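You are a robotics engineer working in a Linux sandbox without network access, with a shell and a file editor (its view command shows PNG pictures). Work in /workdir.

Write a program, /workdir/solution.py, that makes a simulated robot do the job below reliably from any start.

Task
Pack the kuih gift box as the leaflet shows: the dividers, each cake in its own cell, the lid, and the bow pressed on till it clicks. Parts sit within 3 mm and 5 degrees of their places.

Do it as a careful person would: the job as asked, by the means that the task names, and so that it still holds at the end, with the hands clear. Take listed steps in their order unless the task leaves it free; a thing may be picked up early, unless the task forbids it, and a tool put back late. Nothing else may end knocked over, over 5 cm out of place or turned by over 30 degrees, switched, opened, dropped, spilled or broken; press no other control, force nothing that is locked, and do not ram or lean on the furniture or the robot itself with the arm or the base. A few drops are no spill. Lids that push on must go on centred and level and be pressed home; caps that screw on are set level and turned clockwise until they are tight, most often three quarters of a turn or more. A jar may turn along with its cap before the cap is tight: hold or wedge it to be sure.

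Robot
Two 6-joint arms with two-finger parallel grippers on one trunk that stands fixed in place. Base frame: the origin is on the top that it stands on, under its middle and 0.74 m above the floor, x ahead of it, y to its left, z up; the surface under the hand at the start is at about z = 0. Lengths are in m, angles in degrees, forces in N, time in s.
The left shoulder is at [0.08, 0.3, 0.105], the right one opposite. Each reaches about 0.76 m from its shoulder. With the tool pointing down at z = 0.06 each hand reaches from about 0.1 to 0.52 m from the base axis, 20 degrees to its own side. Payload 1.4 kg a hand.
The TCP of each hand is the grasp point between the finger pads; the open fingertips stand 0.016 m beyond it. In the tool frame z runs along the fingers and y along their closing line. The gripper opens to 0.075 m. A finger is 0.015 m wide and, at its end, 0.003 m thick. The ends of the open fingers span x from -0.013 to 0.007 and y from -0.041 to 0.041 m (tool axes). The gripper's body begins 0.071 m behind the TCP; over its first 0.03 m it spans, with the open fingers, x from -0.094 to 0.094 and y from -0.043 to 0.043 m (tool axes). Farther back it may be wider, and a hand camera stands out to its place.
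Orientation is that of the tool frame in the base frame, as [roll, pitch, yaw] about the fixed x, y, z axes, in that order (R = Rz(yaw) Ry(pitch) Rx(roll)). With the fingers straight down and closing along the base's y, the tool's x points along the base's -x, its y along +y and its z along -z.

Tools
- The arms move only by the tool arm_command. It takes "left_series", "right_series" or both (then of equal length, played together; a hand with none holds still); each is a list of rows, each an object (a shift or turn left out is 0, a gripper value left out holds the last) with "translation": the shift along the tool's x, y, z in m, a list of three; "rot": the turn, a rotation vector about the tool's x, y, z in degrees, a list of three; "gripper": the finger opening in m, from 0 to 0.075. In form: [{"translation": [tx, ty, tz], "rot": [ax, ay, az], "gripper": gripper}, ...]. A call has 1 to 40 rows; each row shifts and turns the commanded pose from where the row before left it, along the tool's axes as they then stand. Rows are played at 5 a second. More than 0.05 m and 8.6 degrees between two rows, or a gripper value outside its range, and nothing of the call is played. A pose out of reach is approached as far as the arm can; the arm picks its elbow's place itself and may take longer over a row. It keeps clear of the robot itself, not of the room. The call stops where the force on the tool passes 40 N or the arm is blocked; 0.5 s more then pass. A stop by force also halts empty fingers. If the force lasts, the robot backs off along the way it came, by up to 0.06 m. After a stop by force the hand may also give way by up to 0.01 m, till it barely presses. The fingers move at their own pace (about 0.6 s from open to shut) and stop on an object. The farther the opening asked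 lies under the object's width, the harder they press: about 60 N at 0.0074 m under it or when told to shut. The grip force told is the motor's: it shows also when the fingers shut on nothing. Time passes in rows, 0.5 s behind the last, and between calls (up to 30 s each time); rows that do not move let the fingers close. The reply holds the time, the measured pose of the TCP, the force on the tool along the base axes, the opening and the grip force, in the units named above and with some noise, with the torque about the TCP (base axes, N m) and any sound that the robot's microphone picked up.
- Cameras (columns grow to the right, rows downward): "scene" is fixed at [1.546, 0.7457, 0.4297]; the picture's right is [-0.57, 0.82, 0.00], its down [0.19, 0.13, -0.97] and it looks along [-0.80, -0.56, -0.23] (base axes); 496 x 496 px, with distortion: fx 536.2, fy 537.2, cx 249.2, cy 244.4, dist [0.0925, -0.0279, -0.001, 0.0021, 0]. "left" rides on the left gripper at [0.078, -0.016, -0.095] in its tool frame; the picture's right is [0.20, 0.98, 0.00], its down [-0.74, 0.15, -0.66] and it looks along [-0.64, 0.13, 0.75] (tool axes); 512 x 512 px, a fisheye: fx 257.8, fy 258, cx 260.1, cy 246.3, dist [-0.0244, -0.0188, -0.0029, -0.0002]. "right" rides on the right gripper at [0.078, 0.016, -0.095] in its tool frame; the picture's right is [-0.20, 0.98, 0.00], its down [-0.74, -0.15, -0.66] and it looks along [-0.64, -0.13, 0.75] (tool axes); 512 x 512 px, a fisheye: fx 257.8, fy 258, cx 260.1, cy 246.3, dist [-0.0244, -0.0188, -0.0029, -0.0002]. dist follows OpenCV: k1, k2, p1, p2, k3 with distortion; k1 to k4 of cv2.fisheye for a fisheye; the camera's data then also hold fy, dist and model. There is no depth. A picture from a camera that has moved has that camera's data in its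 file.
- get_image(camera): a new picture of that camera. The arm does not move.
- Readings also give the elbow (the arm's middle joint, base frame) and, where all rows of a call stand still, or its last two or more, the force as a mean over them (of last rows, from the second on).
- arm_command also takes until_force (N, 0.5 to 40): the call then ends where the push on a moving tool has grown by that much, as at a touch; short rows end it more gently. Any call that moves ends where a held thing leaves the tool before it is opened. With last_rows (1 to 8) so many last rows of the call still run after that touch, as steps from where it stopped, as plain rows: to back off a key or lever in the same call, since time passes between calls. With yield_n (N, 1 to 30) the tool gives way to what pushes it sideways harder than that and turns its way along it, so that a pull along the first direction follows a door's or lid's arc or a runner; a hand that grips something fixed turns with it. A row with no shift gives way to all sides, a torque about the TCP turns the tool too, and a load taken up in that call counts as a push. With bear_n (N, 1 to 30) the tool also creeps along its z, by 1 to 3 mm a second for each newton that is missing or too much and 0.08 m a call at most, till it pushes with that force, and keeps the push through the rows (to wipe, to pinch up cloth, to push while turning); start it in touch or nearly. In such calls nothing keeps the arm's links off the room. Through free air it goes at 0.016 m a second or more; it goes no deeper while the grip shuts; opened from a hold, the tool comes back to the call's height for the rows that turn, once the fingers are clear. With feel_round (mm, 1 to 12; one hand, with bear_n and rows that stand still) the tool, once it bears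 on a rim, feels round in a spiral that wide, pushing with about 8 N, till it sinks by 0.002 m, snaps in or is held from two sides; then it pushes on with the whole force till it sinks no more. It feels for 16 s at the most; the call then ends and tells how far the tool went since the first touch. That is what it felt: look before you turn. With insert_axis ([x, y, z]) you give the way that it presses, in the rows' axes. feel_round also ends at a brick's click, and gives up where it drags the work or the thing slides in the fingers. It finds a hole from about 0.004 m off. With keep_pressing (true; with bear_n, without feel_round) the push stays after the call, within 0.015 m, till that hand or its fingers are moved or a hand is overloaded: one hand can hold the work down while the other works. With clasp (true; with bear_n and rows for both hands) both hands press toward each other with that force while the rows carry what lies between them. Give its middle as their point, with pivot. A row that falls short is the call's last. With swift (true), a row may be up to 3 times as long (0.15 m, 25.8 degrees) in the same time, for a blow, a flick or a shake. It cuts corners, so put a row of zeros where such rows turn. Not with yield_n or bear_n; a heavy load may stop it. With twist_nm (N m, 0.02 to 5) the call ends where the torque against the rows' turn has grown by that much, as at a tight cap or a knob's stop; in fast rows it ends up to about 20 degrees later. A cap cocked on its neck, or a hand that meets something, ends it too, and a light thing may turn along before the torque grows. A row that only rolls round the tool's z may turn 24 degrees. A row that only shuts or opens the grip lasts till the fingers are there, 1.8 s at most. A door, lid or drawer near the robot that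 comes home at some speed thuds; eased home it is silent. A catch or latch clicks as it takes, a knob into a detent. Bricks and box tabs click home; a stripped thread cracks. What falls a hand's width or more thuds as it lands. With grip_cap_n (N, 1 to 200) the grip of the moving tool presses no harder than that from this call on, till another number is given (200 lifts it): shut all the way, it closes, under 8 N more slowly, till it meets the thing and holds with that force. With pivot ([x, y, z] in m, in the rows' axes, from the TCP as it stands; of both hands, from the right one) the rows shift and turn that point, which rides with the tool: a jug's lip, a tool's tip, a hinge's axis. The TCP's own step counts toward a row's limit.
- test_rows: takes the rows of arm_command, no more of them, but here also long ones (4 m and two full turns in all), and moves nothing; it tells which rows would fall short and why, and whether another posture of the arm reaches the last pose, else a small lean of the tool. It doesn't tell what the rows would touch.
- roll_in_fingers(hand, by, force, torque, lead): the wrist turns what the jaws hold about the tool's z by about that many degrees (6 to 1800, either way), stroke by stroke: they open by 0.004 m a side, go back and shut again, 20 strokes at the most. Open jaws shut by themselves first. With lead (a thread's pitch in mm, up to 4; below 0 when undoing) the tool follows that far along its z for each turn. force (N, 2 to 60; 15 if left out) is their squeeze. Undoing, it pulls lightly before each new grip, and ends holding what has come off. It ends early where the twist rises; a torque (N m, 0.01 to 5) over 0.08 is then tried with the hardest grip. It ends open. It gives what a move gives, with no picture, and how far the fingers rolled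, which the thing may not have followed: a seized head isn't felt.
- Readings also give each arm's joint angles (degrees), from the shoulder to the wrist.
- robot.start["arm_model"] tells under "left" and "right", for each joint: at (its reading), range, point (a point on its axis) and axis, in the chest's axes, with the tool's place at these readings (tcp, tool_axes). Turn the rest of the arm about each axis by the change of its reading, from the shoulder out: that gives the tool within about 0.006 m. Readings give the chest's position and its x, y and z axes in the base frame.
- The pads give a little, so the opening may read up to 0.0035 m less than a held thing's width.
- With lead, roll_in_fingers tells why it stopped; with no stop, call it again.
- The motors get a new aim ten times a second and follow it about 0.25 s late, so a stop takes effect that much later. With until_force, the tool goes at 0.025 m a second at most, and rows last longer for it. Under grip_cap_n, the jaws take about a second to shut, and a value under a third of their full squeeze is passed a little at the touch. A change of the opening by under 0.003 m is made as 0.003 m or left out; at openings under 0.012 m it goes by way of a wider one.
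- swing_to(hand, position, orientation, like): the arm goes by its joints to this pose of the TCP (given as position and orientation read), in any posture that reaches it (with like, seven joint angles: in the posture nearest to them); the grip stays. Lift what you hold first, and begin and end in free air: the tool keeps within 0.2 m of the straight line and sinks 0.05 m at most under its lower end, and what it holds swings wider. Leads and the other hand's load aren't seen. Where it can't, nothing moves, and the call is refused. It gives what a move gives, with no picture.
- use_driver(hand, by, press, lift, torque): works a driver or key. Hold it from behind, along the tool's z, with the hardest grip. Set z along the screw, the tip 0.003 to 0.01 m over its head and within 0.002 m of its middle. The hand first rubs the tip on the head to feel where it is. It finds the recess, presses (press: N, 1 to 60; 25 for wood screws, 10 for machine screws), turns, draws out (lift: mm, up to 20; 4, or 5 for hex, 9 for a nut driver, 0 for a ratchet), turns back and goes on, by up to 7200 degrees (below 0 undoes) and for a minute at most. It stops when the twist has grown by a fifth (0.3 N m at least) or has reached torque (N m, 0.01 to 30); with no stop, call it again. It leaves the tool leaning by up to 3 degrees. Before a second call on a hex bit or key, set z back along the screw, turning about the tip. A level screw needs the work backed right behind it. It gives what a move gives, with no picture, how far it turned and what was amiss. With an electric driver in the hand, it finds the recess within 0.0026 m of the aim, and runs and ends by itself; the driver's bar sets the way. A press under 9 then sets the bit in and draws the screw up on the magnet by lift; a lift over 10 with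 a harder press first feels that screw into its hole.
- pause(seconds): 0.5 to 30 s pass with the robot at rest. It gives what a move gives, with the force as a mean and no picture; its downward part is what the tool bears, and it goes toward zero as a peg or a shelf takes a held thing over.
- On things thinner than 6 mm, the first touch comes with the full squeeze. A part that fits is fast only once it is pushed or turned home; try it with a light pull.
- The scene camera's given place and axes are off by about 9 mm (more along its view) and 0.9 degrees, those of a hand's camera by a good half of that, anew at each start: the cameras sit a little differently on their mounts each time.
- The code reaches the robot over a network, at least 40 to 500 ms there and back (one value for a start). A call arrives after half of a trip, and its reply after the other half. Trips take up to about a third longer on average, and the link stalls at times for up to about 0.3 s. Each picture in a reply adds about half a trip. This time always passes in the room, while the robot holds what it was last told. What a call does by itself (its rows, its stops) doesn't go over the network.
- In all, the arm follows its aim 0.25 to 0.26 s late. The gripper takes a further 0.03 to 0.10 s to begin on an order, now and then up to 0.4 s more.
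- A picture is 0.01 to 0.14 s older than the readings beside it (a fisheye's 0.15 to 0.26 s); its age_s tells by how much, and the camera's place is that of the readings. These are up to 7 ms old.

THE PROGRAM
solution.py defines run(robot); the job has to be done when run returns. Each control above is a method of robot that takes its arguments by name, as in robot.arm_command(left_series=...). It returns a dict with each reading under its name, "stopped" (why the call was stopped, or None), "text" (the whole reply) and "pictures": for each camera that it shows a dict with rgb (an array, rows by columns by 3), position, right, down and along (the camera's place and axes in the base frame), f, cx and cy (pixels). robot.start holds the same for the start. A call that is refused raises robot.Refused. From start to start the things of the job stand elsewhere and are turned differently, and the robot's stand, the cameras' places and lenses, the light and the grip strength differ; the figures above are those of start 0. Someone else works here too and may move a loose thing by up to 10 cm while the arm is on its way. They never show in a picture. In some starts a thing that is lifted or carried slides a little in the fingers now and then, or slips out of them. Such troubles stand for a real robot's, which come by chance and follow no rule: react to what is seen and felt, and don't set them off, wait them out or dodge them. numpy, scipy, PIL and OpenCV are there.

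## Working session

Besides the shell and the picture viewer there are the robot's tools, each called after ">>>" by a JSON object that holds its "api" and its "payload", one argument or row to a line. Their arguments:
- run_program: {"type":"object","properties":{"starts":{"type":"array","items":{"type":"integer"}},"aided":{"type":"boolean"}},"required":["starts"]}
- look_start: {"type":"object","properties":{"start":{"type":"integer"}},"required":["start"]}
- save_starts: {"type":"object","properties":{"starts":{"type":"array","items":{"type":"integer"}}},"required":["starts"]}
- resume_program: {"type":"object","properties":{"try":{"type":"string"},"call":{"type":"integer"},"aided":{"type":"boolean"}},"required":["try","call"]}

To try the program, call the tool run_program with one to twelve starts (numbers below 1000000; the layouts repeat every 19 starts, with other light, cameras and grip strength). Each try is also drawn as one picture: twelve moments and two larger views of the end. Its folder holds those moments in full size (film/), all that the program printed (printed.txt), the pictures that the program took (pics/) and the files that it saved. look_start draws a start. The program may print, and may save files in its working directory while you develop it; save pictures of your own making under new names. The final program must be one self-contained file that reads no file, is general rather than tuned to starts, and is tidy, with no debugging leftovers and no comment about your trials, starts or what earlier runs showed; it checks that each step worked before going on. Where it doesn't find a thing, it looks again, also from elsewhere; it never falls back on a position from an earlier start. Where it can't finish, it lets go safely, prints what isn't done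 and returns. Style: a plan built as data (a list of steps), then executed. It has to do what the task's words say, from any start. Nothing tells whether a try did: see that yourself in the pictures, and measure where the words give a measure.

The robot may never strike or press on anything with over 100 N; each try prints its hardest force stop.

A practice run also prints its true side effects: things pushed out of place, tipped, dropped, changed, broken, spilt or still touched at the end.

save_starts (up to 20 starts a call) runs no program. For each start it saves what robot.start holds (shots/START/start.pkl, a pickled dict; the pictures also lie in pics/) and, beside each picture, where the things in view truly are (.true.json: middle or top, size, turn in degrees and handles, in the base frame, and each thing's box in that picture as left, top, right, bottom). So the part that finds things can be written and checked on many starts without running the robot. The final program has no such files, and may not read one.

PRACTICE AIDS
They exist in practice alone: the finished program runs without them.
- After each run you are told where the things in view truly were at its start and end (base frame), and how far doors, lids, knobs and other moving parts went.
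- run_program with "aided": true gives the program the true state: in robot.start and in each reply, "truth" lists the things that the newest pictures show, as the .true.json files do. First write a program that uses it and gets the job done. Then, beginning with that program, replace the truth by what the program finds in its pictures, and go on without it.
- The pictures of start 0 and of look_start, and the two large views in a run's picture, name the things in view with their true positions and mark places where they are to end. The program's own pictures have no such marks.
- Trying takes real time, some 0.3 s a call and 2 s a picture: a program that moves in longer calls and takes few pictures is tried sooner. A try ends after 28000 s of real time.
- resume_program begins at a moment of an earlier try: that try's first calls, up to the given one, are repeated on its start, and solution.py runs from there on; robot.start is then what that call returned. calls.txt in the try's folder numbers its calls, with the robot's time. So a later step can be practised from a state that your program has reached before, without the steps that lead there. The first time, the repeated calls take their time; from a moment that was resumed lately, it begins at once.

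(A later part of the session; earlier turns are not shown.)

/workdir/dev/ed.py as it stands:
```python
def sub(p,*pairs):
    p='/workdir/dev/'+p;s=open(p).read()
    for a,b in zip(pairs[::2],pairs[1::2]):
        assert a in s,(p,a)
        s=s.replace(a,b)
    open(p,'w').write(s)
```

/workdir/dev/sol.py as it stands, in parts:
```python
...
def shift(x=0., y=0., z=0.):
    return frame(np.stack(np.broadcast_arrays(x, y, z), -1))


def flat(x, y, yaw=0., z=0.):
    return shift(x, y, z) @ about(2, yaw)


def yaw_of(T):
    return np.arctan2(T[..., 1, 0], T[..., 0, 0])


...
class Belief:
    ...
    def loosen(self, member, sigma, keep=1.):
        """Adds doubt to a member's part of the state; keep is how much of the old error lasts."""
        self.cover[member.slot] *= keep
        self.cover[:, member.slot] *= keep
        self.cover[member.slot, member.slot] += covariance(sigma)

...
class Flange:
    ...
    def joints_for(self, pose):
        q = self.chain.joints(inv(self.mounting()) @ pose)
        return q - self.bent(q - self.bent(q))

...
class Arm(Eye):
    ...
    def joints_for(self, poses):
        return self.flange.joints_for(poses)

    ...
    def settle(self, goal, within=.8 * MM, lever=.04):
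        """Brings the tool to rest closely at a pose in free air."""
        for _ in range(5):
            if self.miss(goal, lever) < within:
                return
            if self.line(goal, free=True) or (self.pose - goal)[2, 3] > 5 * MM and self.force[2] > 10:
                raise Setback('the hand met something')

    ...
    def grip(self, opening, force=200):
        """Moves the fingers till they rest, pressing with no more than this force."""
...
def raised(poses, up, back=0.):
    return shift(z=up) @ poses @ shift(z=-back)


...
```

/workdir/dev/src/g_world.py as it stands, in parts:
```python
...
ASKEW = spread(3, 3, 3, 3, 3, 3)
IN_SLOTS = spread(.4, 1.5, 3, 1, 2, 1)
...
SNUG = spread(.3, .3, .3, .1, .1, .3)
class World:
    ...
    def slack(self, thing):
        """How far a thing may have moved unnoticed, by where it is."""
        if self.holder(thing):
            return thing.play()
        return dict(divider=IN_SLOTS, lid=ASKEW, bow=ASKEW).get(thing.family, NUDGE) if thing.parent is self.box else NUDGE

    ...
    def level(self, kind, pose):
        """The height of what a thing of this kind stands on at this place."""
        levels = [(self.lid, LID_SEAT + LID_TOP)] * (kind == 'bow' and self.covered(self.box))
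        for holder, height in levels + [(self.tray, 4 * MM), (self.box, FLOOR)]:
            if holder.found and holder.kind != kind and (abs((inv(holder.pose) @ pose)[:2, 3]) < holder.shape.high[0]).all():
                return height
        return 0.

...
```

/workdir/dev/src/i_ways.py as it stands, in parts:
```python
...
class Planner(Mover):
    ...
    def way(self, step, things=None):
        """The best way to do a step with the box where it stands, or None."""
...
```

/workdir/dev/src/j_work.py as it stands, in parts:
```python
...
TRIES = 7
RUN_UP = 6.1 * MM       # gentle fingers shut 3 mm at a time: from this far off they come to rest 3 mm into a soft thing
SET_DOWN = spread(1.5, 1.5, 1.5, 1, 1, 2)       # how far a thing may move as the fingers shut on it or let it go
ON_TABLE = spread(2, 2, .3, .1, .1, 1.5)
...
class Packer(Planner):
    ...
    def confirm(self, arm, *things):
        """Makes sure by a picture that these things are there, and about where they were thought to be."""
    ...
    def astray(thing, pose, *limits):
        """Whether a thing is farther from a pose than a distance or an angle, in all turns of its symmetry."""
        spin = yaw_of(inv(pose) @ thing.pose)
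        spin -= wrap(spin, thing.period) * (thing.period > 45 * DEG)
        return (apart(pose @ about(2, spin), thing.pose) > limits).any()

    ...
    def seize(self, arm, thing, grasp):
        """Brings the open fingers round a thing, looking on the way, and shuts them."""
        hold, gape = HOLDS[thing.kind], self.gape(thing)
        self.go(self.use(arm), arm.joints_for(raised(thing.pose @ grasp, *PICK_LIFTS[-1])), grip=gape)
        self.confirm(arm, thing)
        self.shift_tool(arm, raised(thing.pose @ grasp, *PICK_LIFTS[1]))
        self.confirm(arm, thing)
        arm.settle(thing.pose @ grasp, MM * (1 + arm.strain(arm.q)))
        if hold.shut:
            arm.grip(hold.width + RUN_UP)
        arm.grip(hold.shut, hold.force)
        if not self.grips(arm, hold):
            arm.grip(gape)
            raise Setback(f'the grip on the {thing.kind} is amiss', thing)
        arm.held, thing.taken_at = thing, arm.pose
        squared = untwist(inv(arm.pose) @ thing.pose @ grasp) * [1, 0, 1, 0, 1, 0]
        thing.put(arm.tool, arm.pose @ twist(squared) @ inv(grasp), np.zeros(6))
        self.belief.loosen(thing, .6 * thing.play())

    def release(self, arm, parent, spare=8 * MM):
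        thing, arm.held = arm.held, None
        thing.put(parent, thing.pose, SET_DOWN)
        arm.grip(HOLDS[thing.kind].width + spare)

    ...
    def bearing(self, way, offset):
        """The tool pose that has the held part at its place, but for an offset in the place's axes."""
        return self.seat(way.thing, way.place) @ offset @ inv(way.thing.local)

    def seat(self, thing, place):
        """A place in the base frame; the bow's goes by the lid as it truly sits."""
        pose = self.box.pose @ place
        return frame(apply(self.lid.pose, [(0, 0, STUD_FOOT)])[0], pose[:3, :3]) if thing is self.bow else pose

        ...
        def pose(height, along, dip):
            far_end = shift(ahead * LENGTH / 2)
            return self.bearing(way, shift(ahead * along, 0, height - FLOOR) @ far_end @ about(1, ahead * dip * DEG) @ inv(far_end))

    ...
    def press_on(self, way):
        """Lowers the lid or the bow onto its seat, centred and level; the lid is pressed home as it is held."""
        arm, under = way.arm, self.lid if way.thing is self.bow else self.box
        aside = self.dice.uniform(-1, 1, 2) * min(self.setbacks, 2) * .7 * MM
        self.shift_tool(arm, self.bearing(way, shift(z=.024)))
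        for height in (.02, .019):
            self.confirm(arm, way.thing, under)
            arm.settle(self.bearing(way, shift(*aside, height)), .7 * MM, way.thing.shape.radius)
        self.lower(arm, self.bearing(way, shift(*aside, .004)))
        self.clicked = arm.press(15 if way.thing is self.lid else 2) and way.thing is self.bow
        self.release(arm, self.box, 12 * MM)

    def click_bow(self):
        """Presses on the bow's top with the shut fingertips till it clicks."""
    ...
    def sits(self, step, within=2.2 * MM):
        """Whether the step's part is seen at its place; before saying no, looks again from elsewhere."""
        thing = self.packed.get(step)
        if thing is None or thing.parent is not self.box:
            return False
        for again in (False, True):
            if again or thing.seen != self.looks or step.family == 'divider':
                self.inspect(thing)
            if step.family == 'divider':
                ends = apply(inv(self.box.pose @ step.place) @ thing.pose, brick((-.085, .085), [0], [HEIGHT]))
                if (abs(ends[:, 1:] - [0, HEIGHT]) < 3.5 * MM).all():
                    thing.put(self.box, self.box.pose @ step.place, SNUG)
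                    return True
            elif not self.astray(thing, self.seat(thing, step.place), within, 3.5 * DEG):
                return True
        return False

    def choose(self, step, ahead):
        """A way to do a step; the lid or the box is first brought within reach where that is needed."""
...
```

```bash
cd /workdir/dev; cat src/i_ways.py; cat xf.py build.py
```

```text
# ---------------------------------------------------------------- choosing grips

def pinch(x, low, tilt):
    """The tool in a thing's axes, its pads at x and its lowest point at low (mm), tilted by so many degrees."""
    rise = 9 * np.sin(abs(tilt) * DEG) + 8 * np.cos(tilt * DEG)
    return shift(x * MM, 0, (low + rise) * MM) @ leaning(tilt) @ shift(2 * MM, 0, -6 * MM)


def fingertip(tilt):
    """The tool, tilted by so many degrees, with its shut fingertips at the origin."""
    return leaning(tilt) @ shift(-np.minimum(3 + np.asarray(tilt) / 3, 6.5) * MM, 0, -14.5 * MM)


def side_tip(tilt, roll):
    """The tool, tilted, splayed and rolled onto either side, with its lower fingertip at the origin."""
    return leaning(tilt) @ about(2, roll * np.pi / 2) @ shift(-3 * MM, roll * (SPLAY / 2 + 2.7 * MM), -14 * MM)


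@contextlib.contextmanager
def supposing(places):
    """Lets things stand elsewhere, each on what it stands on now, for the length of a thought."""
    known = {thing: thing.local for thing in places}
    try:
        for thing in places:
            thing.local = places[thing]
        yield
    finally:
        for thing in places:
            thing.local = known[thing]


def shares(steps):
    """Weights for these steps by which each family of parts counts the same."""
    families = [step.family for step in steps]
    return np.array([1 / families.count(family) / len(set(families)) for family in families])


class Hold:
    """The ways to grip a kind of thing: variants (tool pose, cost), each in all turns of the thing's symmetry.

    The fingers open by spare beyond its width, and never shut farther on a soft thing than it gives (mm).
    """

    def __init__(self, turns, variants, width, spare, force, give=None):
        poses, costs = zip(*variants)
        self.turns = about(2, np.arange(turns) * 2 * np.pi / turns)[:, None]
        self.grasps = self.turns @ np.array(poses)
        self.costs, self.width, self.spare, self.force = np.array(costs), width * MM, spare * MM, force
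        self.shut = (width - give) * MM if give else 0


def upright(low, tilts, cost=0):
    return [(pinch(0, low, tilt), cost + ((tilt - 12) / 30) ** 2) for tilt in tilts]


CAKE_TILTS = (-8, 2, 12, 20, 28, 35, 42)
DIVIDER = Hold(2, [(pinch(x, 12.5, tilt), (tilt / 50) ** 4 + max(-x - 50 + tilt / 3, 0) ** 2 / 1500)
                   for x in (-77, -70, -62, -54, -46, -8) for tilt in (0, 10, 20, 28, 35, 41, 46, 50, 53, 55)]
               + [(pinch(-83, 12.5, tilt), (tilt / 50) ** 4 + .5) for tilt in (46, 50, 53, 56, 59)], 3, 14, 200)
HOLDS = {
    'yellow divider': DIVIDER,
    'white divider': DIVIDER,
    **{tint + ' cake': Hold(4, upright(6, CAKE_TILTS) + upright(13, CAKE_TILTS, 1.5), 32, 18.4, 2, 7.7)
       for tint in ('pink', 'yellow', 'blue', 'green')},
    'red cake': Hold(24, upright(4.5, CAKE_TILTS), 33.7, 19, 2, 7.7),
    'lid': Hold(4, [(about(2, turn * DEG) @ pose, cost) for turn in range(0, 90, 15)
                    for pose, cost in upright(21.5, (0, 10, 18, 25, 32, 38, 44))], 15.6, 22, 200),
    'bow': Hold(24, upright(13, CAKE_TILTS), 45, 17, 2, 13.5),
    'box': Hold(4, [(shift(0, 91.5 * MM) @ about(2, turn) @ pinch(x, 23, tilt), (tilt / 45) ** 2 + abs(x) / 150)
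                    for turn in (0, np.pi) for x in (-59, 0, 59) for tilt in (0, 12, 24, 36, 46)], 3, 18, 30),
}
PICK_LIFTS = ((0, 0), (.012, .003), (.028, .028))       # up and back along the tool: at the thing, above it, hovering
PUT_LIFTS = ((0, 0), (.05, 0))
DRAW = 55 * MM                                          # how far a divider may be drawn out and still stand in its slot
SPLAY = 50 * MM
LID_BEARINGS = square(78, 16, 3)                        # where a fingertip may bear on the lid to slide it (mm)
FOOTPRINTS = dict(box=(92, 92), lid=(96, 96), rack=(89, 60))      # half their sides (mm)


def footing(plan, thing, poses):
    """The least room round a flat thing at each pose."""
    points = np.array(brick(*np.linspace(-1, 1, 13) * np.c_[list(FOOTPRINTS[thing.kind])], [0]))
    return View.sample(plan, World.cells(apply(poses, points * MM))).min(-1)


class Slides:
    """The poses to which a flat thing can be slid over a floor plan, and how long the way to each is."""

    def __init__(self, thing, plan, turns=0):
        nodes = np.moveaxis(np.mgrid[-35:36, -35:36, -turns:turns + 1], 0, -1)
        self.nodes, self.start, self.steps = nodes.reshape(-1, 3), thing.pose, np.array([.012, .012, 7.5 * DEG])
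        home, room = len(self.nodes) // 2, np.full(len(self.nodes), -1.)
        poses = self.poses(self.nodes)
        roomy = View.sample(plan, World.cells(poses[:, :3, 3])) > min(FOOTPRINTS[thing.kind]) * MM - .015
        roomy[home] = True
        room[roomy] = footing(plan, thing, poses[roomy])
        free = np.flatnonzero(room >= min(room[home] - MM, 2 * MM))
        a, b = free[cKDTree(self.nodes[free]).query_pairs(1.8, output_type='ndarray').T]
        weights = norm((self.nodes[a] - self.nodes[b]) * self.steps * [1, 1, .15]) * (1 + 3 * np.exp(.5 - (room[a] + room[b]) / .015))
        self.lengths, self.before = dijkstra(csr_matrix((weights, (a, b)), room.shape * 2), False, home, True)
        self.goals = np.flatnonzero(np.isfinite(self.lengths))

    def poses(self, nodes):
        x, y, turn = (nodes * self.steps).T
        return shift(x, y) @ self.start @ about(2, turn)

    def path(self, goal):
        """The poses on the way to a goal, smoothed."""
        way = [goal]
        while self.before[way[0]] >= 0:
            way.insert(0, self.before[way[0]])
        nodes = self.nodes[np.pad(way, 2, 'edge')]
        return self.poses((nodes[:-2] + nodes[1:-1] + nodes[2:]) / 3)


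@dataclass
class Way:
    """One way to do a step: the arm, the thing, the tool in the thing's axes and the thing's place in the box."""
    cost: float
    arm: Arm
    thing: Thing
    grasp: np.ndarray
    place: np.ndarray


@dataclass
class Haul:
    """One way to slide a thing: the fingers' opening, the thing's poses, the tool's, and where things stand after it."""
    arm: Arm
    thing: Thing
    opening: float
    path: np.ndarray
    poses: np.ndarray
    after: dict

    @property
    def grasp(self):
        return inv(self.path[0]) @ self.poses[0]

    def sweep(self):
        """Balls that fill the room that it takes."""
        hand = self.arm.balls(self.arm.joints_for(np.r_[self.poses, raised(self.poses, *PICK_LIFTS[-1])]), self.opening)
        return np.concatenate([*hand, *carry(self.path, self.thing.bulk.balls)])


class Planner(Mover):
    """Weighs the grips by reach and by room."""

    def __init__(self, robot):
        super().__init__(robot)
        self.packed, self.clicked, self.setbacks = {}, False, 0

    def gape(self, thing):
        """How far the fingers open to take a thing; in a cell there is less room."""
        hold = HOLDS[thing.kind]
        return hold.width + hold.spare / (2 if thing.family == 'cake' and self.level(thing.kind, thing.pose) == FLOOR else 1)

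    def efforts(self, arm, poses, lifts, opening=None, but=()):
        """The cost of having the tool at each pose and above it; room counts if an opening is given."""
        q = arm.joints_for(np.array([raised(poses, *lift) for lift in lifts]))
        cost = arm.strain(q).max(0)
        able = np.isfinite(cost)
        if opening is not None and able.any():
            room = self.room(arm, q[:, able], opening, but, alone=True).min(0)
            cost[able] += np.where(room > MM, 3 * MM / np.maximum(room, MM), np.inf)
        return cost

    def grasps(self, thing):
        """The tool's possible poses in a thing's axes, by turn and variant; a held thing has but one variant."""
        hold = HOLDS[thing.kind]
        return hold.turns @ inv(thing.local) if self.holder(thing) else hold.grasps

    def picks(self, arm, thing, but=()):
        hold = HOLDS[thing.kind]
        if self.holder(thing):
            return np.where((np.arange(len(hold.turns))[:, None] == 0) & (arm.held is thing), 0, np.inf)
        under = [self.rack] * ('divider' in thing.kind) + [self.tray] * ('cake' in thing.kind)
        return hold.costs + self.efforts(arm, thing.pose @ hold.grasps, PICK_LIFTS, self.gape(thing), (thing, *under, *but))

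    def puts(self, arm, step, boxes, but=None):
        places = boxes @ raised(step.place, .008 * ('divider' in step.kind))
        poses = places[..., None, None, :, :] @ self.grasps(self.spares(step)[0])
        return self.efforts(arm, poses, PUT_LIFTS, but and HOLDS[step.kind].width + 5 * MM, but)

    def spares(self, step):
        """The parts that may serve for a step: the one that it has begun with, or else those not yet packed."""
        if step in self.packed:
            return [self.packed[step]]
        return [thing for thing in self.found(*self.packed.values()) if thing.kind == step.kind]

    def way(self, step, things=None):
        """The best way to do a step with the box where it stands, or None."""
        best, grasps = None, self.grasps(self.spares(step)[0])
        for arm, thing in itertools.product(self.arms, things or self.spares(step)):
            picks = self.picks(arm, thing)
            if np.isfinite(picks).any():
                puts = self.puts(arm, step, self.box.pose, (thing,))
                costs = picks.min(0) + puts.min(0) + .3 * norm(arm.pose[:3, 3] - thing.pose[:3, 3])
                k = (costs + self.dice.random(len(costs)) * max(self.setbacks - 1, 0)).argmin()
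                if costs[k] < (best.cost if best else np.inf):
                    grasp = grasps[picks[:, k].argmin(), k]
                    best = Way(costs[k], arm, thing, grasp, step.place @ grasps[puts[:, k].argmin(), k] @ inv(grasp))
        return best

    def drag(self, thing, path, *but):
        """The best haul that leads a thing along a path in a grip, or None; things in but are no obstacle."""
        grasps, gape, choices = HOLDS[thing.kind].grasps.reshape(-1, 4, 4), self.gape(thing), []
        for arm in (arm for arm in self.arms if arm.held is None):
            cost = self.picks(arm, thing, but).ravel() + arm.strain(arm.joints_for(path[:, None] @ grasps)).max(0)
            choices += [(cost[k], arm, path @ grasps[k]) for k in np.argsort(cost)[:8] if np.isfinite(cost[k])]
        for _, arm, poses in sorted(choices, key=lambda choice: choice[0]):
            q = arm.joints_for(np.r_[poses, [raised(poses[-1], *PICK_LIFTS[-1])]])
            room = self.room(arm, q, gape, (thing, thing.parent, *self.contents(thing, thing.parent or thing), *but), alone=True)
            if np.isfinite(arm.strain(q)).all() and room.min() > (6 * MM if thing is self.box else MM):
                return Haul(arm, thing, gape, path, poses, {thing: path[-1]})

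    def beyond(self, points, reach):
        """How far past a reach each point lies from the arm that is nearer to it."""
        return np.maximum(np.min([norm((points - arm.chain.base)[..., :2]) for arm in self.arms], 0) - reach, 0)

    def too_far(self, dividers):
        """How much nearer a divider at each pose has to come for an easy grip; told by where the wrist would be."""
        return self.beyond(apply(dividers, [(-.205, 0, 0), (.205, 0, 0)]), .472).min(-1)

    def swing(self, but):
        """The rack's pose that has its dividers best in reach; it stays so near its place that it may be left there."""
        rack, plan = self.rack, self.floor_plan(self.rack, *but)
        aside, turn = np.array(brick(np.linspace(-.03, .03, 7), np.linspace(-22, 22, 9) * DEG, [0])).T[:2]
        poses = np.r_[[rack.pose], (rack.pose if rack.home is None else rack.home) @ flat(0, aside, turn)]
        worst = self.too_far(poses[:, None] @ np.array([divider.local for divider in self.contents(rack)])).max(-1)
        fuss = np.array([apart(rack.pose, pose) @ [.1, .02] for pose in poses]) + .01 * (np.arange(len(poses)) > 0)
        rooms = footing(plan, rack, poses)
        return poses[np.where(rooms >= min(rooms[0], 4 * MM), np.maximum(worst - DRAW + .015, 0) + fuss, np.inf).argmin()]

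    def tugs(self, *but):
        """The hauls that bring far dividers within reach: each is drawn along its slot, and the first swings the rack."""
        rack, hauls, after = self.rack, [], {}
        goal = self.swing(but) if self.contents(rack) else None
        for divider in sorted(self.contents(rack), key=lambda divider: self.too_far(divider.pose)):
            with supposing(after):
                start = goal @ divider.local
                ends = start @ shift(np.array([-1, 1]) * min(self.too_far(start) + .01, DRAW) - divider.local[0, 3])
                end = ends[self.too_far(ends).argmin() if self.too_far(start) else 0]
                if self.too_far(start) < .02 or self.too_far(end) > self.too_far(start) - .012:
                    end = start
                if apart(divider.pose, end) @ [1, .1] > .01:
                    parts = np.linspace(0, 1, 6)
                    path = np.r_[between(rack.pose, goal, parts) @ divider.local, between(start, end, parts[1:])]
                    haul = self.drag(divider, path, *but)
                    if haul:
                        haul.after = {rack: goal, divider: inv(goal) @ end}
                        hauls, after = hauls + [haul], after | haul.after
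        return hauls

    def touches(self, but):
        """For each arm, the tool poses that have a fingertip on the lid, their costs and the way they lie from its middle."""
        spots, touches = apply(self.lid.pose, np.array(LID_BEARINGS) * MM), []
        tilts, yaws = np.arange(30, 73, 6), np.arange(-30, 31, 10)[:, None, None]
        for arm, roll in itertools.product(self.arms, (-1, 1)):
            headings = np.arctan2(*(spots - arm.chain.base).T[1::-1]) + yaws * DEG
            poses = (frame(spots) @ about(2, headings) @ side_tip(tilts, roll)[:, None]).reshape(-1, 4, 4)
            costs = self.efforts(arm, raised(poses, 6 * MM), PICK_LIFTS, SPLAY, but) + poses[:, 2, 2] / 3
            sides, able = np.resize(unit((spots - self.lid.pose[:3, 3])[:, :2]), (len(poses), 2)), costs < 1.8
            touches += [(arm, poses[able], costs[able], sides[able])] * int(able.any())
        return touches

    def rub(self, touches, path, *but):
        """The best haul that draws the lid along a path, trailing behind a fingertip; or None."""
        moves, but, least, best = path @ inv(path[0]), (self.lid, *but), 3.5, None
        for arm, starts, efforts, sides in touches:
            askew = 4 * (1 - sides @ unit(moves[-1, :2, 3]))
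            some = np.argsort(efforts + askew + self.efforts(arm, moves[-1] @ starts, PICK_LIFTS))[:40]
            poses = moves[:, None] @ starts[some]
            efforts = np.maximum(efforts[some], self.efforts(arm, poses[-1], PICK_LIFTS, SPLAY, but))
            efforts += askew[some] + self.efforts(arm, poses[::3], PICK_LIFTS[:1], SPLAY, but).max(0)
            if efforts.min() < least:
                least, best = efforts.min(), Haul(arm, self.lid, SPLAY, path, poses[:, efforts.argmin()], {self.lid: path[-1]})
        return best

    def lid_lack(self, poses):
        """How much nearer the lid has to come for an easy grip on its stud."""
        return self.beyond(poses[..., :3, 3], .6)

    def lid_haul(self, *but):
        """The best haul that brings the lid within reach or nearer to it, or None; things in but are no obstacle."""
        but = [*but, *self.contents(*but)]
        slides, touches = Slides(self.lid, self.floor_plan(self.lid, *but)), self.touches(but)
        goals = slides.poses(slides.nodes[slides.goals])
        costs = self.lid_lack(goals) + .1 * slides.lengths[slides.goals]
        for _ in range(40):
            k = costs.argmin()
            if costs[k] > self.lid_lack(self.lid.pose) - .01:
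                return None
            haul = self.rub(touches, slides.path(slides.goals[k]), *but)
            if haul:
                return haul
            costs[norm((goals - goals[k])[:, :3, 3]) < .02] = np.inf

    def poke(self, point):
        """The best arm and tool pose to press on a point from above."""
        tilts, choices = np.arange(0, 50, 5), []
        for arm in self.arms:
            poses = frame(point) @ about(2, np.arctan2(*(point - arm.chain.base)[1::-1])) @ fingertip(tilts)
            costs = self.efforts(arm, poses, ((-.01, 0), (.04, 0))) + tilts / 30 + norm(arm.pose[:3, 3] - point)
            choices.append((costs.min(), arm, poses[costs.argmin()]))
        return min(choices, key=lambda choice: choice[0])[1:]

    def ease(self, steps):
        """What these steps cost on average with the box where it stands; it weighs most that the first can be done."""
        costs = [[way.cost if way else 20 for way in (self.way(step, [thing]) for thing in self.spares(step))] for step in steps]
        return shares(steps) @ [np.mean(each) for each in costs] + 40 * (min(costs[0]) >= 20)

    def guess_ease(self, steps, poses):
        """The same for the box at each of many poses, going by the reach alone."""
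        total = np.zeros(len(poses))
        for step, share in zip(steps, shares(steps)):
            costs = np.full((len(self.spares(step)), len(poses)), 20.)
            for arm in self.arms:
                picks = np.array([self.picks(arm, thing, (self.box,)).min(0) for thing in self.spares(step)])
                if np.isfinite(picks).any():
                    costs = np.minimum(costs, (picks[:, None] + self.puts(arm, step, poses).min(1)).min(-1))
            total += share * costs.mean(0)
        return total

    def stand(self, steps, hauls=()):
        """The haul to a better stand for the box, clear of other hauls, and the turn of its axes there; or None."""
        box, after = self.box, {thing: place for haul in hauls for thing, place in haul.after.items()}
        swept = np.concatenate([haul.sweep() for haul in hauls] + [[(0, 0, 9, 0)]])
        with supposing(after):
            now = self.ease(steps) if box.bulk.gap(box.pose, swept) > 5 * MM else np.inf
        if now < 2:
            return None
        slides = Slides(box, self.floor_plan(box), 12)
        goals = slides.goals[(slides.nodes[slides.goals] @ [1, 1, 0] % 2 == 0) & (slides.nodes[slides.goals, 2] % 2 == 0)]
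        goals = goals[footing(self.floor_plan(box, balls=swept), box, slides.poses(slides.nodes[goals])) > .011]
        labels = np.array([0] if self.contents(box) else [0, np.pi / 2])
        goals, labels = np.repeat(goals, len(labels)), np.tile(labels, len(goals))
        poses, fuss = slides.poses(slides.nodes[goals]) @ about(2, labels), .5 + slides.lengths[goals] * .7
        with supposing(after):
            rough = fuss + self.guess_ease(steps, poses)
        best = None
        for tried in range(60):
            if not rough.min(initial=np.inf) < now - .1 or best and tried > 14:
                break
            k = rough.argmin()
            rough[(norm((poses - poses[k])[:, :3, 3]) < .03) & (abs(wrap(yaw_of(poses) - yaw_of(poses[k]))) < .3)] = np.inf
            with supposing(after | {box: poses[k]}):
                cost = self.ease(steps) + fuss[k]
            drag = cost < now and self.drag(box, slides.path(goals[k]))
            if drag:
                now, best = cost, (drag, labels[k])
        return best
import sys;sys.path.insert(0,'/workdir/dev')
from harness import *
def job(W):
    try:W.rise();W.persist(W.survey);steps(W,range(15));print('ALL DONE')
    except Setback as e:print('GAVE UP',e);ck(W,'fail')
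    W.let_go()
def run(robot):main(robot,job)
import glob,sys
def source(upto='z'):
    return '\n\n'.join(open(f).read().rstrip('\n')+'\n' for f in sorted(glob.glob('/workdir/dev/src/*.py')) if f.split('/')[-1][0]<=upto)
def load(upto='z',name='sol'):
    open(f'/workdir/dev/{name}.py','w').write(source(upto))
if __name__=='__main__':
    load()
    if len(sys.argv)>1:open('/workdir/solution.py','w').write(source() if sys.argv[1]=='final' else open(sys.argv[1]).read())
```

```bash
cd /workdir/dev; cat src/c_seeing.py; cat harness.py; cat score.py
```

```text
# ---------------------------------------------------------------- pictures

PALETTE = np.array(list(COLOUR.values()), float)
LUMA = np.array([.3, .59, .11])
SCATTER = .3 ** 2 * PALETTE[:, :, None] * PALETTE[:, None] + 9 ** 2 * np.eye(3)


def contrasts():
    """For each pair of stuffs, the mix of red, green and blue that steps by one between them in any shade."""
    step = PALETTE[:, None] - PALETTE
    mix = np.linalg.solve(SCATTER[:, None] + SCATTER, step[..., None])[..., 0]
    power = (mix * step).sum(-1, keepdims=True)
    mix, plainness = mix / np.maximum(power, 1.5), np.clip(power[..., 0] / 8, .1, 1) * (power[..., 0] > .2)
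    for lit, behind in [(top, 'shade') for top in ('pink', 'yellow', 'blue', 'green')] + [('yellow', 'lemon')]:
        pair = STUFF.index(lit), STUFF.index(behind)
        mix[pair], plainness[pair] = 2 * LUMA / (PALETTE[pair[0]] @ LUMA), .6
    return mix, plainness


CONTRAST, PLAINNESS = contrasts()
HUES = dict(blue=(90, 165, .25), pink=(10, 65, .33), red=(-40, 10, .5), yellow=(-102, -45, .27),
            green=(-142, -102, .3), ribbon=(-178, -138, .3))    # from and to in degrees, least saturation


class View:
    """A fisheye picture, balanced on the table's colour. Points are given in the camera's axes."""

    def __init__(self, picture, pose, balance):
        self.focus = np.array([picture['f'], picture['fy']])
        self.centre, self.bend = np.array([picture['cx'], picture['cy']]), np.r_[picture['dist'][::-1], 1]
        rgb = picture['rgb'].astype(np.float32)
        self.pixels = np.dstack(np.meshgrid(*map(np.arange, rgb.shape[1::-1])))
        self.lit = (norm(self.pixels - self.centre) < 262).astype(np.uint8)
        self.clear = self.lit.copy()
        self.balance = self.table_colour(rgb[::4, ::4], pose, balance)
        self.image = rgb * (PALETTE[0] / self.balance).astype(np.float32)

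    def table_colour(self, rgb, pose, known):
        rays = self.rays(self.pixels[::4, ::4]) @ pose[:3, :3].T
        red, green, blue = np.moveaxis(rgb + 1, -1, 0)
        pink = ((rays[..., 2] < -pose[2, 3]) & (green > 50) & (red > 1.06 * green) & (red < 1.5 * green)
                & (red * blue > 1.02 * green ** 2) & (blue < 1.15 * green))
        if pink.sum() < 100:
            return known
        return np.median(rgb[pink & (green >= np.median(green[pink]))], axis=0)

    def project(self, points):
        r = np.hypot(points[..., 0], points[..., 1]) + 1e-12
        angle = np.arctan2(r, points[..., 2])
        scale = angle * np.polyval(self.bend, np.minimum(angle, 1.3) ** 2) / r
        return points[..., :2] * scale[..., None] * self.focus + self.centre

    def rays(self, pixels):
        xy = (pixels - self.centre) / self.focus
        angle = r = norm(xy)[..., None] + 1e-12
        for _ in range(6):
            angle = r / np.polyval(self.bend, np.minimum(angle, 1.3) ** 2)
        return np.concatenate([xy * np.sin(angle) / r, np.cos(angle)], -1)

    @staticmethod
    def sample(image, pixels, how=cv2.INTER_LINEAR):
        count = pixels.size // 2
        spots = np.zeros((count // 512 + 1, 512, 2), np.float32)
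        spots.reshape(-1, 2)[:count] = pixels.reshape(-1, 2)
        values = cv2.remap(image, spots, None, how).reshape((-1,) + image.shape[2:])
        return values[:count].reshape(pixels.shape[:-1] + image.shape[2:])

    def sees(self, pixels):
        return self.sample(self.clear, pixels, cv2.INTER_NEAREST) > 0

    def cover(self, shape, pose, margin=3):
        """Marks the pixels as hidden that a shape stands in front of."""
        t = np.linspace(0, 1, 16)[:, None, None]
        for k in range(len(shape.stuff)):
            edges = shape.edges[shape.owners == k]
            points = apply(pose, (edges[:, 0] * (1 - t) + edges[:, 1] * t).reshape(-1, 3))
            points = points[points[:, 2] > .05 * norm(points)]
            if len(points):
                hull = cv2.convexHull(self.project(points).round().astype(np.int32))
                cv2.fillConvexPoly(self.clear, hull, 0)
                cv2.polylines(self.clear, [hull], True, 0, 2 * margin)

    def soft(self):
        return cv2.GaussianBlur(self.image, None, 1.5)

    def tints(self):
        """For each tint a picture that tells how much each pixel has it, from 0 to 1."""
        image = cv2.GaussianBlur(self.image, None, .7)
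        red, green, blue = np.moveaxis(np.log(image + 8), -1, 0)
        warm, cool, light = red - green - .08, blue - green + .06, image.mean(-1)
        hue, strength = np.arctan2(cool, warm) / DEG, np.hypot(warm, cool)
        tints = {name: (hue > low) & (hue < high) & (strength > least) for name, (low, high, least) in HUES.items()}
        tints.update(table=(warm > .065) & (warm < .32) & (abs(cool + .03) < .14) & (light > 60),
                     dark=(light < 70) & (strength < .35), pale=(warm < .07) & (strength < .38) & (light > 55),
                     bright=np.clip(image[..., 1] / cv2.blur(image[..., 1], (25, 25)) - .8, 0, .5) * 2,
                     gilt=np.clip((cv2.medianBlur(cool, 5) + cv2.blur(cool, (15, 15))) / 2 - cool - .02, 0, .08) / .08)
        tints['paper'] = tints['pale'] & (light > .7 * cv2.dilate(light, np.ones((31, 31))))
        return {name: cv2.GaussianBlur(tint.astype(np.float32), None, .8) for name, tint in tints.items()}

    def spot(self, look, camera, free, places, count):
        """The likeliest poses of a thing with this look at the given places, judged by the free pixels."""
        period, rows = look
        free = free.astype(np.float32)

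        def rate(poses, tint, wanted, points):
            pixels = self.project(apply(inv(camera) @ poses, np.array(points) * MM))
            seen, has = self.sample(free, pixels), self.sample(self.tints[tint], pixels)
            return ((seen * (has if wanted else 1 - has)).mean(-1) + .05) / (seen.mean(-1) + .25)

        poses = flat(*places.T, np.arctan2(*(camera[:2, 3] - places).T[::-1]))
        poses = poses[rate(poses, *rows[0]) > .45]
        if period == 360:
            poses = poses[np.argsort(norm(poses[:, :3, 3] - camera[:3, 3]))[:1500]]
        turns = about(2, np.arange(0, period or 1, 6) * DEG)
        scores = np.ones((len(turns), len(poses)))
        for done, row in enumerate(rows, 1):
            alive = np.nonzero(scores > .3 ** done * .5)
            scores[alive] *= rate(poses[alive[1]] @ turns[alive[0]], *row)
            scores[scores < .45 ** len(rows)] = 0
        found, apart = [], max(norm(np.array(rows[1][2])[:, :2]).mean() * MM / 2, .03)
        while len(found) < count and scores.size and scores.max() > 0:
            turn, place = np.unravel_index(scores.argmax(), scores.shape)
            found.append((poses[place] @ turns[turn], scores.max() ** (1 / len(rows))))
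            scores[:, norm(poses[:, :3, 3] - poses[place, :3, 3]) < apart] = 0
        return found

    def agreement(self, shape, pose, scene):
        """How many pixels of a shape should show, and the share of them that have its tints."""
        corners = self.project(apply(pose, np.concatenate(shape.corners))).clip(0, 511)
        low, size = corners.min(0), np.ptp(corners, axis=0) + 1e-6
        pixels = low + size * np.random.default_rng(0).random((1200, 2))
        pixels = pixels[self.sees(pixels)]
        rays = self.rays(pixels)
        depth, stuff = first_hit([(shape, pose)], rays)
        shows = np.isfinite(depth)
        shows[shows] = depth[shows] < first_hit(scene, rays[shows])[0]
        has = [self.sample(self.tints[tint], pixels[shows & (stuff == STUFF.index(name))]) / usual
               for name, (tint, usual) in TINT_OF.items() if STUFF.index(name) in shape.stuff]
        has = np.concatenate(has + [np.zeros(0)])
        return len(has) * size.prod() / 1200, has.sum() / max(len(has), 1)


def first_hit(scene, rays):
    """Distance and stuff of what each camera ray meets first in a scene: a list of (shape, pose)."""
    depth, stuff = np.full(len(rays), np.inf), np.full(len(rays), STUFF.index('far'))
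    for shape, pose in scene:
        far, met = shape.hit(-pose[:3, 3] @ pose[:3, :3], rays @ pose[:3, :3])
        depth, stuff = np.minimum(depth, far), np.where(far < depth, met, stuff)
    return depth, stuff


class Outline:
    """Points along the visible outline of a shape, with the colour step to be expected across each."""

    def __init__(self, view, shape, pose, scene):
        eye = -pose[:3, 3] @ pose[:3, :3]
        facing = np.einsum('nkj,nj->nk', shape.edges[:, 2:], eye - shape.edges[:, 0])
        rim = (facing[:, 0] * facing[:, 1] < 0) & shape.traced[shape.owners]
        edges, owners = shape.edges[rim], shape.owners[rim]
        lengths = norm(view.project(apply(pose, edges[:, 1])) - view.project(apply(pose, edges[:, 0])))
        ends = np.cumsum(np.minimum(lengths, 300))
        gap = np.clip(ends[-1] / 400, 2, 5)
        steps = np.interp(np.arange(.5 * gap, ends[-1] + gap / 2, gap), np.r_[0, ends], np.arange(len(ends) + 1))
        index = np.minimum(steps.astype(int), len(ends) - 1)
        a, b, n1, n2 = np.moveaxis(edges[index], 1, 0)
        points = a + (b - a) * (steps - index)[:, None]
        out = unit(np.cross(b - a, points - eye))
        out *= np.sign((out * (n1 + n2)).sum(1))[:, None]
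        far = norm(points - eye)
        on, beside = apply(pose, points), apply(pose, points + out * far[:, None] * 1.5 / view.focus[0])
        depth, back = first_hit([(shape, pose), *scene], unit(np.r_[on, beside]))
        stuff, back = shape.stuff[owners[index]], back[len(on):]
        face = np.where(facing[rim][index, :1] > 0, n1, n2)
        mirrors = (stuff == STUFF.index('card')) & (face[:, 2] < .5) & ((face * (eye - points)).sum(1) < .6 * far)
        keep = (view.sees(view.project(on)) & (depth[:len(on)] > far - .8 * MM) & ~mirrors
                & (depth[len(on):] > far - 4 * MM) & (PLAINNESS[stuff, back] > 0))
        self.view, self.gap = view, gap
        self.points, self.along, self.out = points[keep], unit(b - a)[keep], out[keep]
        self.stuff, self.back = stuff[keep], back[keep]
        self.contrast = CONTRAST[self.stuff, self.back]

    def pixels(self, pose):
        """Where the points lie in the picture, and their outward normals there."""
        at, ahead, outside = (self.view.project(apply(pose, self.points + 1e-4 * step))
                              for step in (0, self.along, self.out))
        normal = unit((ahead - at)[..., ::-1] * [1, -1])
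        return at, normal * np.sign(((outside - at) * normal).sum(-1, keepdims=True))

    def score(self, poses, width, most=70):
        """How well the colours on both sides of the outline agree, for each of a stack of poses."""
        pick = slice(None, None, len(self.points) // most + 1)
        normal = self.pixels(poses[0])[1][pick]
        at = self.view.project(apply(poses, self.points[pick]))
        inside, outside = at - width * normal, at + width * normal
        step = self.view.sample(self.view.soft, inside) - self.view.sample(self.view.soft, outside)
        step = np.clip((step * self.contrast[pick]).sum(-1), -.3, .7) / .7
        return np.where(self.view.sees(inside) & self.view.sees(outside), step, .15).mean(-1)

    def seek(self, pose, reach):
        """For each point the likeliest edge within reach pixels: (place, normal, trust).

        Colour tells which edge it is; brightness, which the camera keeps sharper, tells just where it lies.
        """
        at, normal = self.pixels(pose)
        offsets = np.arange(-2 * reach - 8, 2 * reach + 9) / 2
        line = at[:, None] + offsets[:, None] * normal[:, None]
        along = normal[:, None, ::-1] * [1, -1]
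        colours = sum(self.view.sample(self.view.image, line + k * along) for k in (-1, 0, 1)) / 3
        colours[~self.view.sees(line)] = np.nan
        slopes = (colours[:, :-6] + 2 * colours[:, 1:-5] + colours[:, 2:-4]
                  - colours[:, 4:-2] - 2 * colours[:, 5:-1] - colours[:, 6:]) / 4
        offsets = offsets[4:-4]
        near = np.exp(-(offsets / reach) ** 2) * (abs(offsets) <= reach)
        rough, height = summit(np.einsum('nsc,nc->ns', slopes, self.contrast), offsets, .5, near)
        step = (PALETTE[self.stuff] - PALETTE[self.back]) @ LUMA
        light = np.sign(step[:, None]) * (slopes @ LUMA)
        fine, sharp = summit(light, offsets, 60, np.exp(-((offsets - rough[:, None]) / 2) ** 2))
        offset = np.where((abs(step) > 40) & (sharp > 20) & (abs(fine - rough) < 2.8), fine, rough)
        return at + offset[:, None] * normal, normal, np.clip((height - .05) / .15, 0, 1)


def summit(curves, places, most, liking):
    """The place and the height of each curve's best peak; heights count up to a limit, and as they are liked."""
    before, middle, after = curves[:, :-2], curves[:, 1:-1], curves[:, 2:]
    peaks = np.where((middle >= before) & (middle > after) & (liking > 0), middle, 0)
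    best = (np.clip(peaks, 0, most) * liking).argmax(1)
    a, b, c, peak = (np.nan_to_num(v[np.arange(len(best)), best]) for v in (before, middle, after, peaks))
    return places[best] + .5 * np.clip((a - c) / np.minimum(2 * (a - 2 * b + c), -1e-6), -.5, .5), peak


class Match:
    """A shape's pose in a view, found from a guess with this covariance (as a twist in the shape's axes).

    offset is the twist from the guess, weight its information matrix, share the part of the outline seen.
    """

    def __init__(self, view, shape, guess, doubt, scene):
        self.offset, self.weight, self.share, self.length = np.zeros(6), np.zeros((6, 6)), 0., 0.
        trace = lambda: Outline(view, shape, guess @ twist(self.offset), scene)
        outline, prior = trace(), np.linalg.inv(doubt)
        if len(outline.points) < 12:
            return
        self.search(outline, guess, doubt)
        for reach in (5, 4, 3, 2, 2):
            if reach in (5, 3):
                outline = trace()
            if len(outline.points) < 12:
                return
            edge, normal, trust = outline.seek(guess @ twist(self.offset), reach)
            poses = guess @ twist(self.offset + 1e-6 * np.eye(7, 6, -1))
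            misses = ((view.project(apply(poses, outline.points)) - edge) * normal).sum(-1)
            miss, J, step = misses[0], (misses[1:] - misses[0]).T / 1e-6, np.zeros(6)
            for width in np.array([3, 2, 1.5, 1, 1, 1]) * max(reach / 4, .7):
                w = trust / (1 + ((miss + J @ step) / width) ** 2) ** 2 * outline.gap / 10
                self.weight = J.T @ (J * w[:, None])
                step = -np.linalg.solve(self.weight + prior, J.T @ (w * miss) + prior @ self.offset)
            self.offset = self.offset + step
        self.outline, self.miss, self.trust = outline, miss + J @ step, trust
        self.share = np.average(trust * (abs(self.miss) < 1.2), weights=PLAINNESS[outline.stuff, outline.back])
        self.length = len(miss) * outline.gap
        self.pull = prior @ self.offset + self.weight @ self.offset

    def search(self, outline, guess, doubt):
        """Narrows a wide guess down by drawing poses and keeping those that fit the picture best."""
        draws, prior, cloud = np.random.default_rng(0), np.linalg.inv(doubt), doubt
        for _ in range(5):
            offsets = self.offset + draws.normal(size=(500, 6)) @ np.linalg.cholesky(cloud).T * 1.3
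            offsets[0] = self.offset
            poses = guess @ twist(offsets)
            scatter = norm(outline.view.project(apply(poses[:40], outline.points[::5])).std(0)).mean()
            if scatter < 1.8:
                return
            score = outline.score(poses, np.clip(scatter / 5, 1.5, 4))
            best = offsets[np.argsort(.008 * (offsets @ prior * offsets).sum(1) - score)[:15]]
            self.offset = best[:3].mean(0) if scatter < 4 else best[0]
            cloud = .7 * np.cov(best.T) + .1 * cloud
"""dev: runs a function on a Packer with logging, drawn pictures, checkpoints and a recording."""
import sys,os,time,traceback,pickle,copy;sys.path.insert(0,'/workdir/dev')
import sol,dbg,cv2,numpy as np
from sol import *
from rec import Recorder,Replay
np.set_printoptions(precision=1,suppress=True,linewidth=200)
U=spread(1,1,1,1,1,1)
LOG=[];CFG=dict(out='.',draw=True,base=0)
def log(*a):LOG.append(' '.join(str(x) for x in a))
def say(*a):log(*a);print(*a)
def calls(R):return CFG['base']+(len(R.log) if isinstance(R,Recorder) else R.n)
def patch(cls,name):
    def deco(f):
        old=getattr(cls,name);old=getattr(old,'orig',old)
        def new(s,*a,**k):return f(old,s,*a,**k)
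        new.orig=old;setattr(cls,name,new)
    return deco
@patch(World,'look')
def _(f,W,arm,*wanted):
    r=f(W,arm,*wanted)
    log('look',W.looks,arm.side,dbg.tracks(W,wanted) if wanted else '','MISSED '+','.join(dbg.short(t) for t in W.things if t.missed) if any(t.missed for t in W.things) else '', 'inhand %s'%(untwist(arm.held.local)/U) if arm.held else '')
    if CFG['draw']:cv2.imwrite(f"{CFG['out']}/L{W.looks:03d}.jpg",dbg.draw(W,arm,sol),[1,88])
    return r
@patch(World,'judge')
def _(f,W,arm,node,*a):
    m=f(W,arm,node,*a);node.latest=dbg.Brief(m);return m
@patch(Arm,'send')
def _(f,a,poses,grip=None,**kw):
    try:r=f(a,poses,grip,**kw);return r
    except Exception as e:r=repr(e);raise
    finally:
        if 'r' in locals():
            e=a.told(a.reply)
            ex=[x for x in a.reply['text'].split('\n') if not x.startswith(('left','right','time','chest'))]
            log(' ',calls(a.robot),'t%.0f'%a.reply['time'],a.side[0],len(poses),'p',a.pose[:3,3]*1e3,'lag',(poses[-1]-e)[:3,3]*1e3,'F',a.force,'w%.1f g%.1f'%(a.opening*1e3,a.reply[a.side+'_grip_force']),r or '',' '.join(ex)[:200])
@patch(Arm,'follow')
def _(f,a,path,stride,**kw):
    r=f(a,path,stride,**kw);g=a.chain.tool(np.array(path[-1]));e=a.chain.tool(a.q)
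    LOG[-1]+=' miss %s %.1f'%((e-g)[:3,3]*1e3,sol.apart(e,g)[1]/DEG);return r
@patch(Setback,'__init__')
def _(f,e,*a):
    f(e,*a);log('SETBACK',a[0])
class P(pickle.Pickler):
    def persistent_id(s,o):
        if isinstance(o,(Recorder,Replay)):return 'robot'
        if isinstance(o,(View,Match)):return 'none'
        if isinstance(o,Shape):return 'none'
        if isinstance(o,Step):return PLAN.index(o) if o in PLAN else None
        if isinstance(o,dict) and 'pictures' in o:return 'reply'
def ck(W,name):
    log('CK',name,calls(W.robot))
    with open(f"{CFG['out']}/ck_{name}.pkl",'wb') as f:P(f).dump((calls(W.robot),W))
def load(path,R):
    class Un(pickle.Unpickler):
        def persistent_load(s,i):return PLAN[i] if isinstance(i,int) else dict(robot=R,none=None,reply=R.start)[i]
    CFG['base'],W=Un(open(path,'rb')).load()
    for t in W.things:t.shape,t.bulk,t.family=(TOPS if t.parent is W.box and t.kind in TOPS else SHAPES)[t.kind],BULKS[t.kind],t.kind.split()[-1]
    W.setbacks=0
    for t in W.things:t.home=getattr(t,'home',None);t.taken_at=getattr(t,'taken_at',t.home);t.seen=t.seen or -2
    for t in W.things:t.period=PERIODS.get(t.kind,90)*DEG
    for a in W.arms:a.shunned=getattr(a,'shunned',[])
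    return W
def main(robot,job,out='.',resume=None):
    CFG.update(out=out,base=0);LOG.clear()
    R=robot if isinstance(robot,Replay) else Recorder(robot);W=load('/workdir/runs/'+resume,R) if resume else Packer(R);t0=time.time()
    try:job(W)
    except Replay.End as e:print('replay ends at',e)
    except Exception:
        print(traceback.format_exc()[-(60 if 'too many' in traceback.format_exc()[-40:] else 500):])
    if R is not robot and 'truth' in robot.start and len(W.packed)>9:
        import score
        try:say(score.score(robot.get_image(camera='scene')['truth']))
        except Exception as e:print('no score',repr(e))
    print('real %.0fs cpu %.0fs looks %d calls %d'%(time.time()-t0,time.process_time(),W.looks,calls(R)))
    open(out+'/log.txt','w').write('\n'.join(LOG)+'\n')
    if R is not robot:R.save();ck(W,'end')
    return W
def err(W,way):return untwist(inv(W.box.pose@way.place)@way.thing.pose)/U
@patch(Packer,'way')
def _(f,W,step,things=None):
    w=f(W,step,things)
    if things is None:log('WAY',step.kind,w and '%s %.1f tilt %.0f at %s'%(w.arm.side,w.cost,np.arccos(-w.grasp[2,2])/DEG,w.grasp[:3,3]*1e3))
    return w
@patch(Packer,'sits')
def _(f,W,step,*a):
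    t=W.packed.get(step)
    if t is None or t.parent is not W.box:return f(W,step,*a)
    last=[t.pose];put=t.put
    t.put=lambda *x:(last.append(t.pose),put(*x))
    try:r=f(W,step,*a)
    finally:del t.put
    T=inv(W.seat(t,step.place))@(last[-1] if len(last)>1 else t.pose)
    log('SITS',step.kind,r,T[:3,3]*1e3,'%.1f %.1f'%(np.arccos(min(T[2,2],1))/DEG,wrap(yaw_of(T),np.pi/2)/DEG));return r
@patch(Packer,'stand')
def _(f,W,steps,*a):
    t=time.process_time();r=f(W,steps,*a)
    log('STAND',len(steps),r and '%s %s %.0f -> %s %.0f rel %.0f'%(r[0].arm.side,r[0].path[0,:2,3]*1e3,yaw_of(r[0].path[0])/DEG,r[0].path[-1,:2,3]*1e3,yaw_of(r[0].path[-1])/DEG,r[1]/DEG),'%.0fs'%(time.process_time()-t));return r
def told(h):return h and '%s %s turn %.0f tilt %.0f at %s by %s'%(dbg.short(h.thing),h.arm.side,yaw_of(inv(h.path[0])@h.path[-1])/DEG,np.arccos(-h.poses[0,2,2])/DEG,h.grasp[:2,3]*1e3,(h.path[-1]-h.path[0])[:2,3]*1e3)
@patch(Packer,'lid_haul')
def _(f,W,*but):
    h=f(W,*but);log('HAUL',len(but),'lack %.0f'%(1e3*W.lid_lack(W.lid.pose)),told(h));return h
@patch(Packer,'tugs')
def _(f,W,*but):
    hs=f(W,*but);log('TUGS',len(but),np.array([1e3*W.too_far(d.pose) for d in W.contents(W.rack)]),' | '.join(told(h) for h in hs));return hs
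def steps(W,ks):
    for k in ks:ck(W,k);W.do(PLAN,k)
import numpy as np
CELLS={'yellow tapioca':[(1,1),(-1,-1)],'pink':[(0,1),(0,-1)],'blue':[(-1,1),(1,-1)],'green':[(1,0),(-1,0)],'red':[(0,0)]}
def score(tr):
    g=lambda n:[t for t in tr if n in t['name']]
    box=g('gift box')[0];best=None
    for q in (0,90):
        a=np.radians(box['yaw']+q);R=np.array([[np.cos(a),np.sin(a)],[-np.sin(a),np.cos(a)]]);out=[]
        def put(t,places,z,period,turn=0):
            p=R@(np.array(t['centre'][:2])-box['centre'][:2])*1e3
            e=min(np.linalg.norm(np.r_[p-pl,t['centre'][2]*1e3-z]) for pl in places)
            ang=abs((t['yaw']-box['yaw']-q-turn+period/2)%period-period/2) if period else 0
            out.append((t['name'][0]+t['name'].split()[-1][0],e,max(ang,t.get('tilt',0))))
        for t in g('yellow div'):put(t,[(0,30.5),(0,-30.5)],17,180)
        for t in g('white div'):put(t,[(30.5,0),(-30.5,0)],17,180,90)
        for n,c in CELLS.items():
            for t in g(n):put(t,np.array(c)*61,19 if n=='red' else 20,0 if n=='red' else 90)
        for t in g('lid'):put(t,[(0,0)],42,90)
        for t in g('bow'):put(t,[(0,0)],61,0)
        if best is None or sum(o[1] for o in out)<sum(o[1] for o in best):best=out
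    w=max(best,key=lambda o:o[1]);v=max(best,key=lambda o:o[2])
    return 'SCORE %d parts, worst %s %.1f mm, %s %.0f deg | '%(len(best),w[0],w[1],v[0],v[2])+' '.join('%.1f'%o[1] for o in best)
```

```bash
cd /workdir/dev; cat > /tmp/p.py <<'EOF'
from ed import sub
sub('src/j_work.py',
"""RUN_UP = 6.1 * MM       # gentle fingers shut 3 mm at a time: from this far off they come to rest 3 mm into a soft thing
""","",
"""        self.go(self.use(arm), arm.joints_for(raised(thing.pose @ grasp, *PICK_LIFTS[-1])), grip=gape)
        self.confirm(arm, thing)
""","""        self.go(self.use(arm), arm.joints_for(raised(thing.pose @ grasp, *PICK_LIFTS[-1])), grip=hold.width + hold.spare)
        if gape < hold.width + hold.spare:
            arm.grip(gape)
        self.confirm(arm, thing)
""",
"""        for height in (.02, .019):
            self.confirm(arm, way.thing, under)
            arm.settle(self.bearing(way, shift(*aside, height)), .7 * MM, way.thing.shape.radius)
""","""        for height in (.02, .017 if way.thing is self.bow else .019):
            self.confirm(arm, way.thing, under)
            arm.settle(self.bearing(way, shift(*aside, height)), .6 * MM, way.thing.shape.radius)
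""",
"""        self.release(arm, self.box, 12 * MM)
""","""        self.release(arm, self.box, 12 * MM)
        self.belief.loosen(way.thing, ASKEW / 2)
""",
"""            elif not self.astray(thing, self.seat(thing, step.place), within, 3.5 * DEG):
                return True
""","""            elif not self.astray(thing, self.seat(thing, step.place), within, 3.5 * DEG):
                if thing is self.lid:
                    thing.put(self.box, flat(*thing.pose[:2, 3], yaw_of(thing.pose), LID_SEAT), 3 * SNUG)
                return True
""")
sub('src/g_world.py',
"dict(divider=IN_SLOTS, lid=ASKEW, bow=ASKEW)","dict(divider=IN_SLOTS, bow=ASKEW)")
sub('src/i_ways.py',
"32, 18.4, 2, 7.7)","32, 18.4, 1, 7.7)",
"33.7, 19, 2, 7.7)","34, 18.7, 1, 8)",
"45, 17, 2, 13.5)","45, 17, 4, 13.5)",
"""PICK_LIFTS = (""","""RUN_UP = 7.3 * MM       # gentle fingers shut 3 mm at a time: from this far off their third step takes a soft thing
PICK_LIFTS = (""",
"""        return hold.width + hold.spare / (2 if thing.family == 'cake' and self.level(thing.kind, thing.pose) == FLOOR else 1)
""","""        return hold.width + (RUN_UP if thing.family == 'cake' and self.level(thing.kind, thing.pose) == FLOOR else hold.spare)
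""")
EOF
python3 - < /tmp/p.py; python3 build.py xf.py; cat f.sh lg.sh; ls /workdir/runs | tail -5
```

```text
#!/bin/bash
sed -n "$2,$3p" ../runs/$1/log.txt | sed 's/stopped in row \([0-9]*\) ([a-z ]*): the held thing left the tool.*/LEFT@\1/; s/; the commanded pose.*//; s/lag \[[^]]*\] //; s/  */ /g; s/\[ /[/g; s/inhand.*//' | cut -c1-${W:-140}
#!/bin/bash
# lg.sh RUN from-pattern n : compact log
sed 's/ miss.*//; s/stopped in row \([0-9]*\) ([a-z ]*): the held thing left the tool.*/LEFT@\1/; s/; the commanded pose.*//; s/lag \[[^]]*\] //; s/  */ /g; s/\[ /[/g' ../runs/$1/log.txt | grep -A${3:-30} -m1 -- "$2" | cut -c1-${W:-150}
068_start21
069_start20
069_start21
070_start20
070_start21
```

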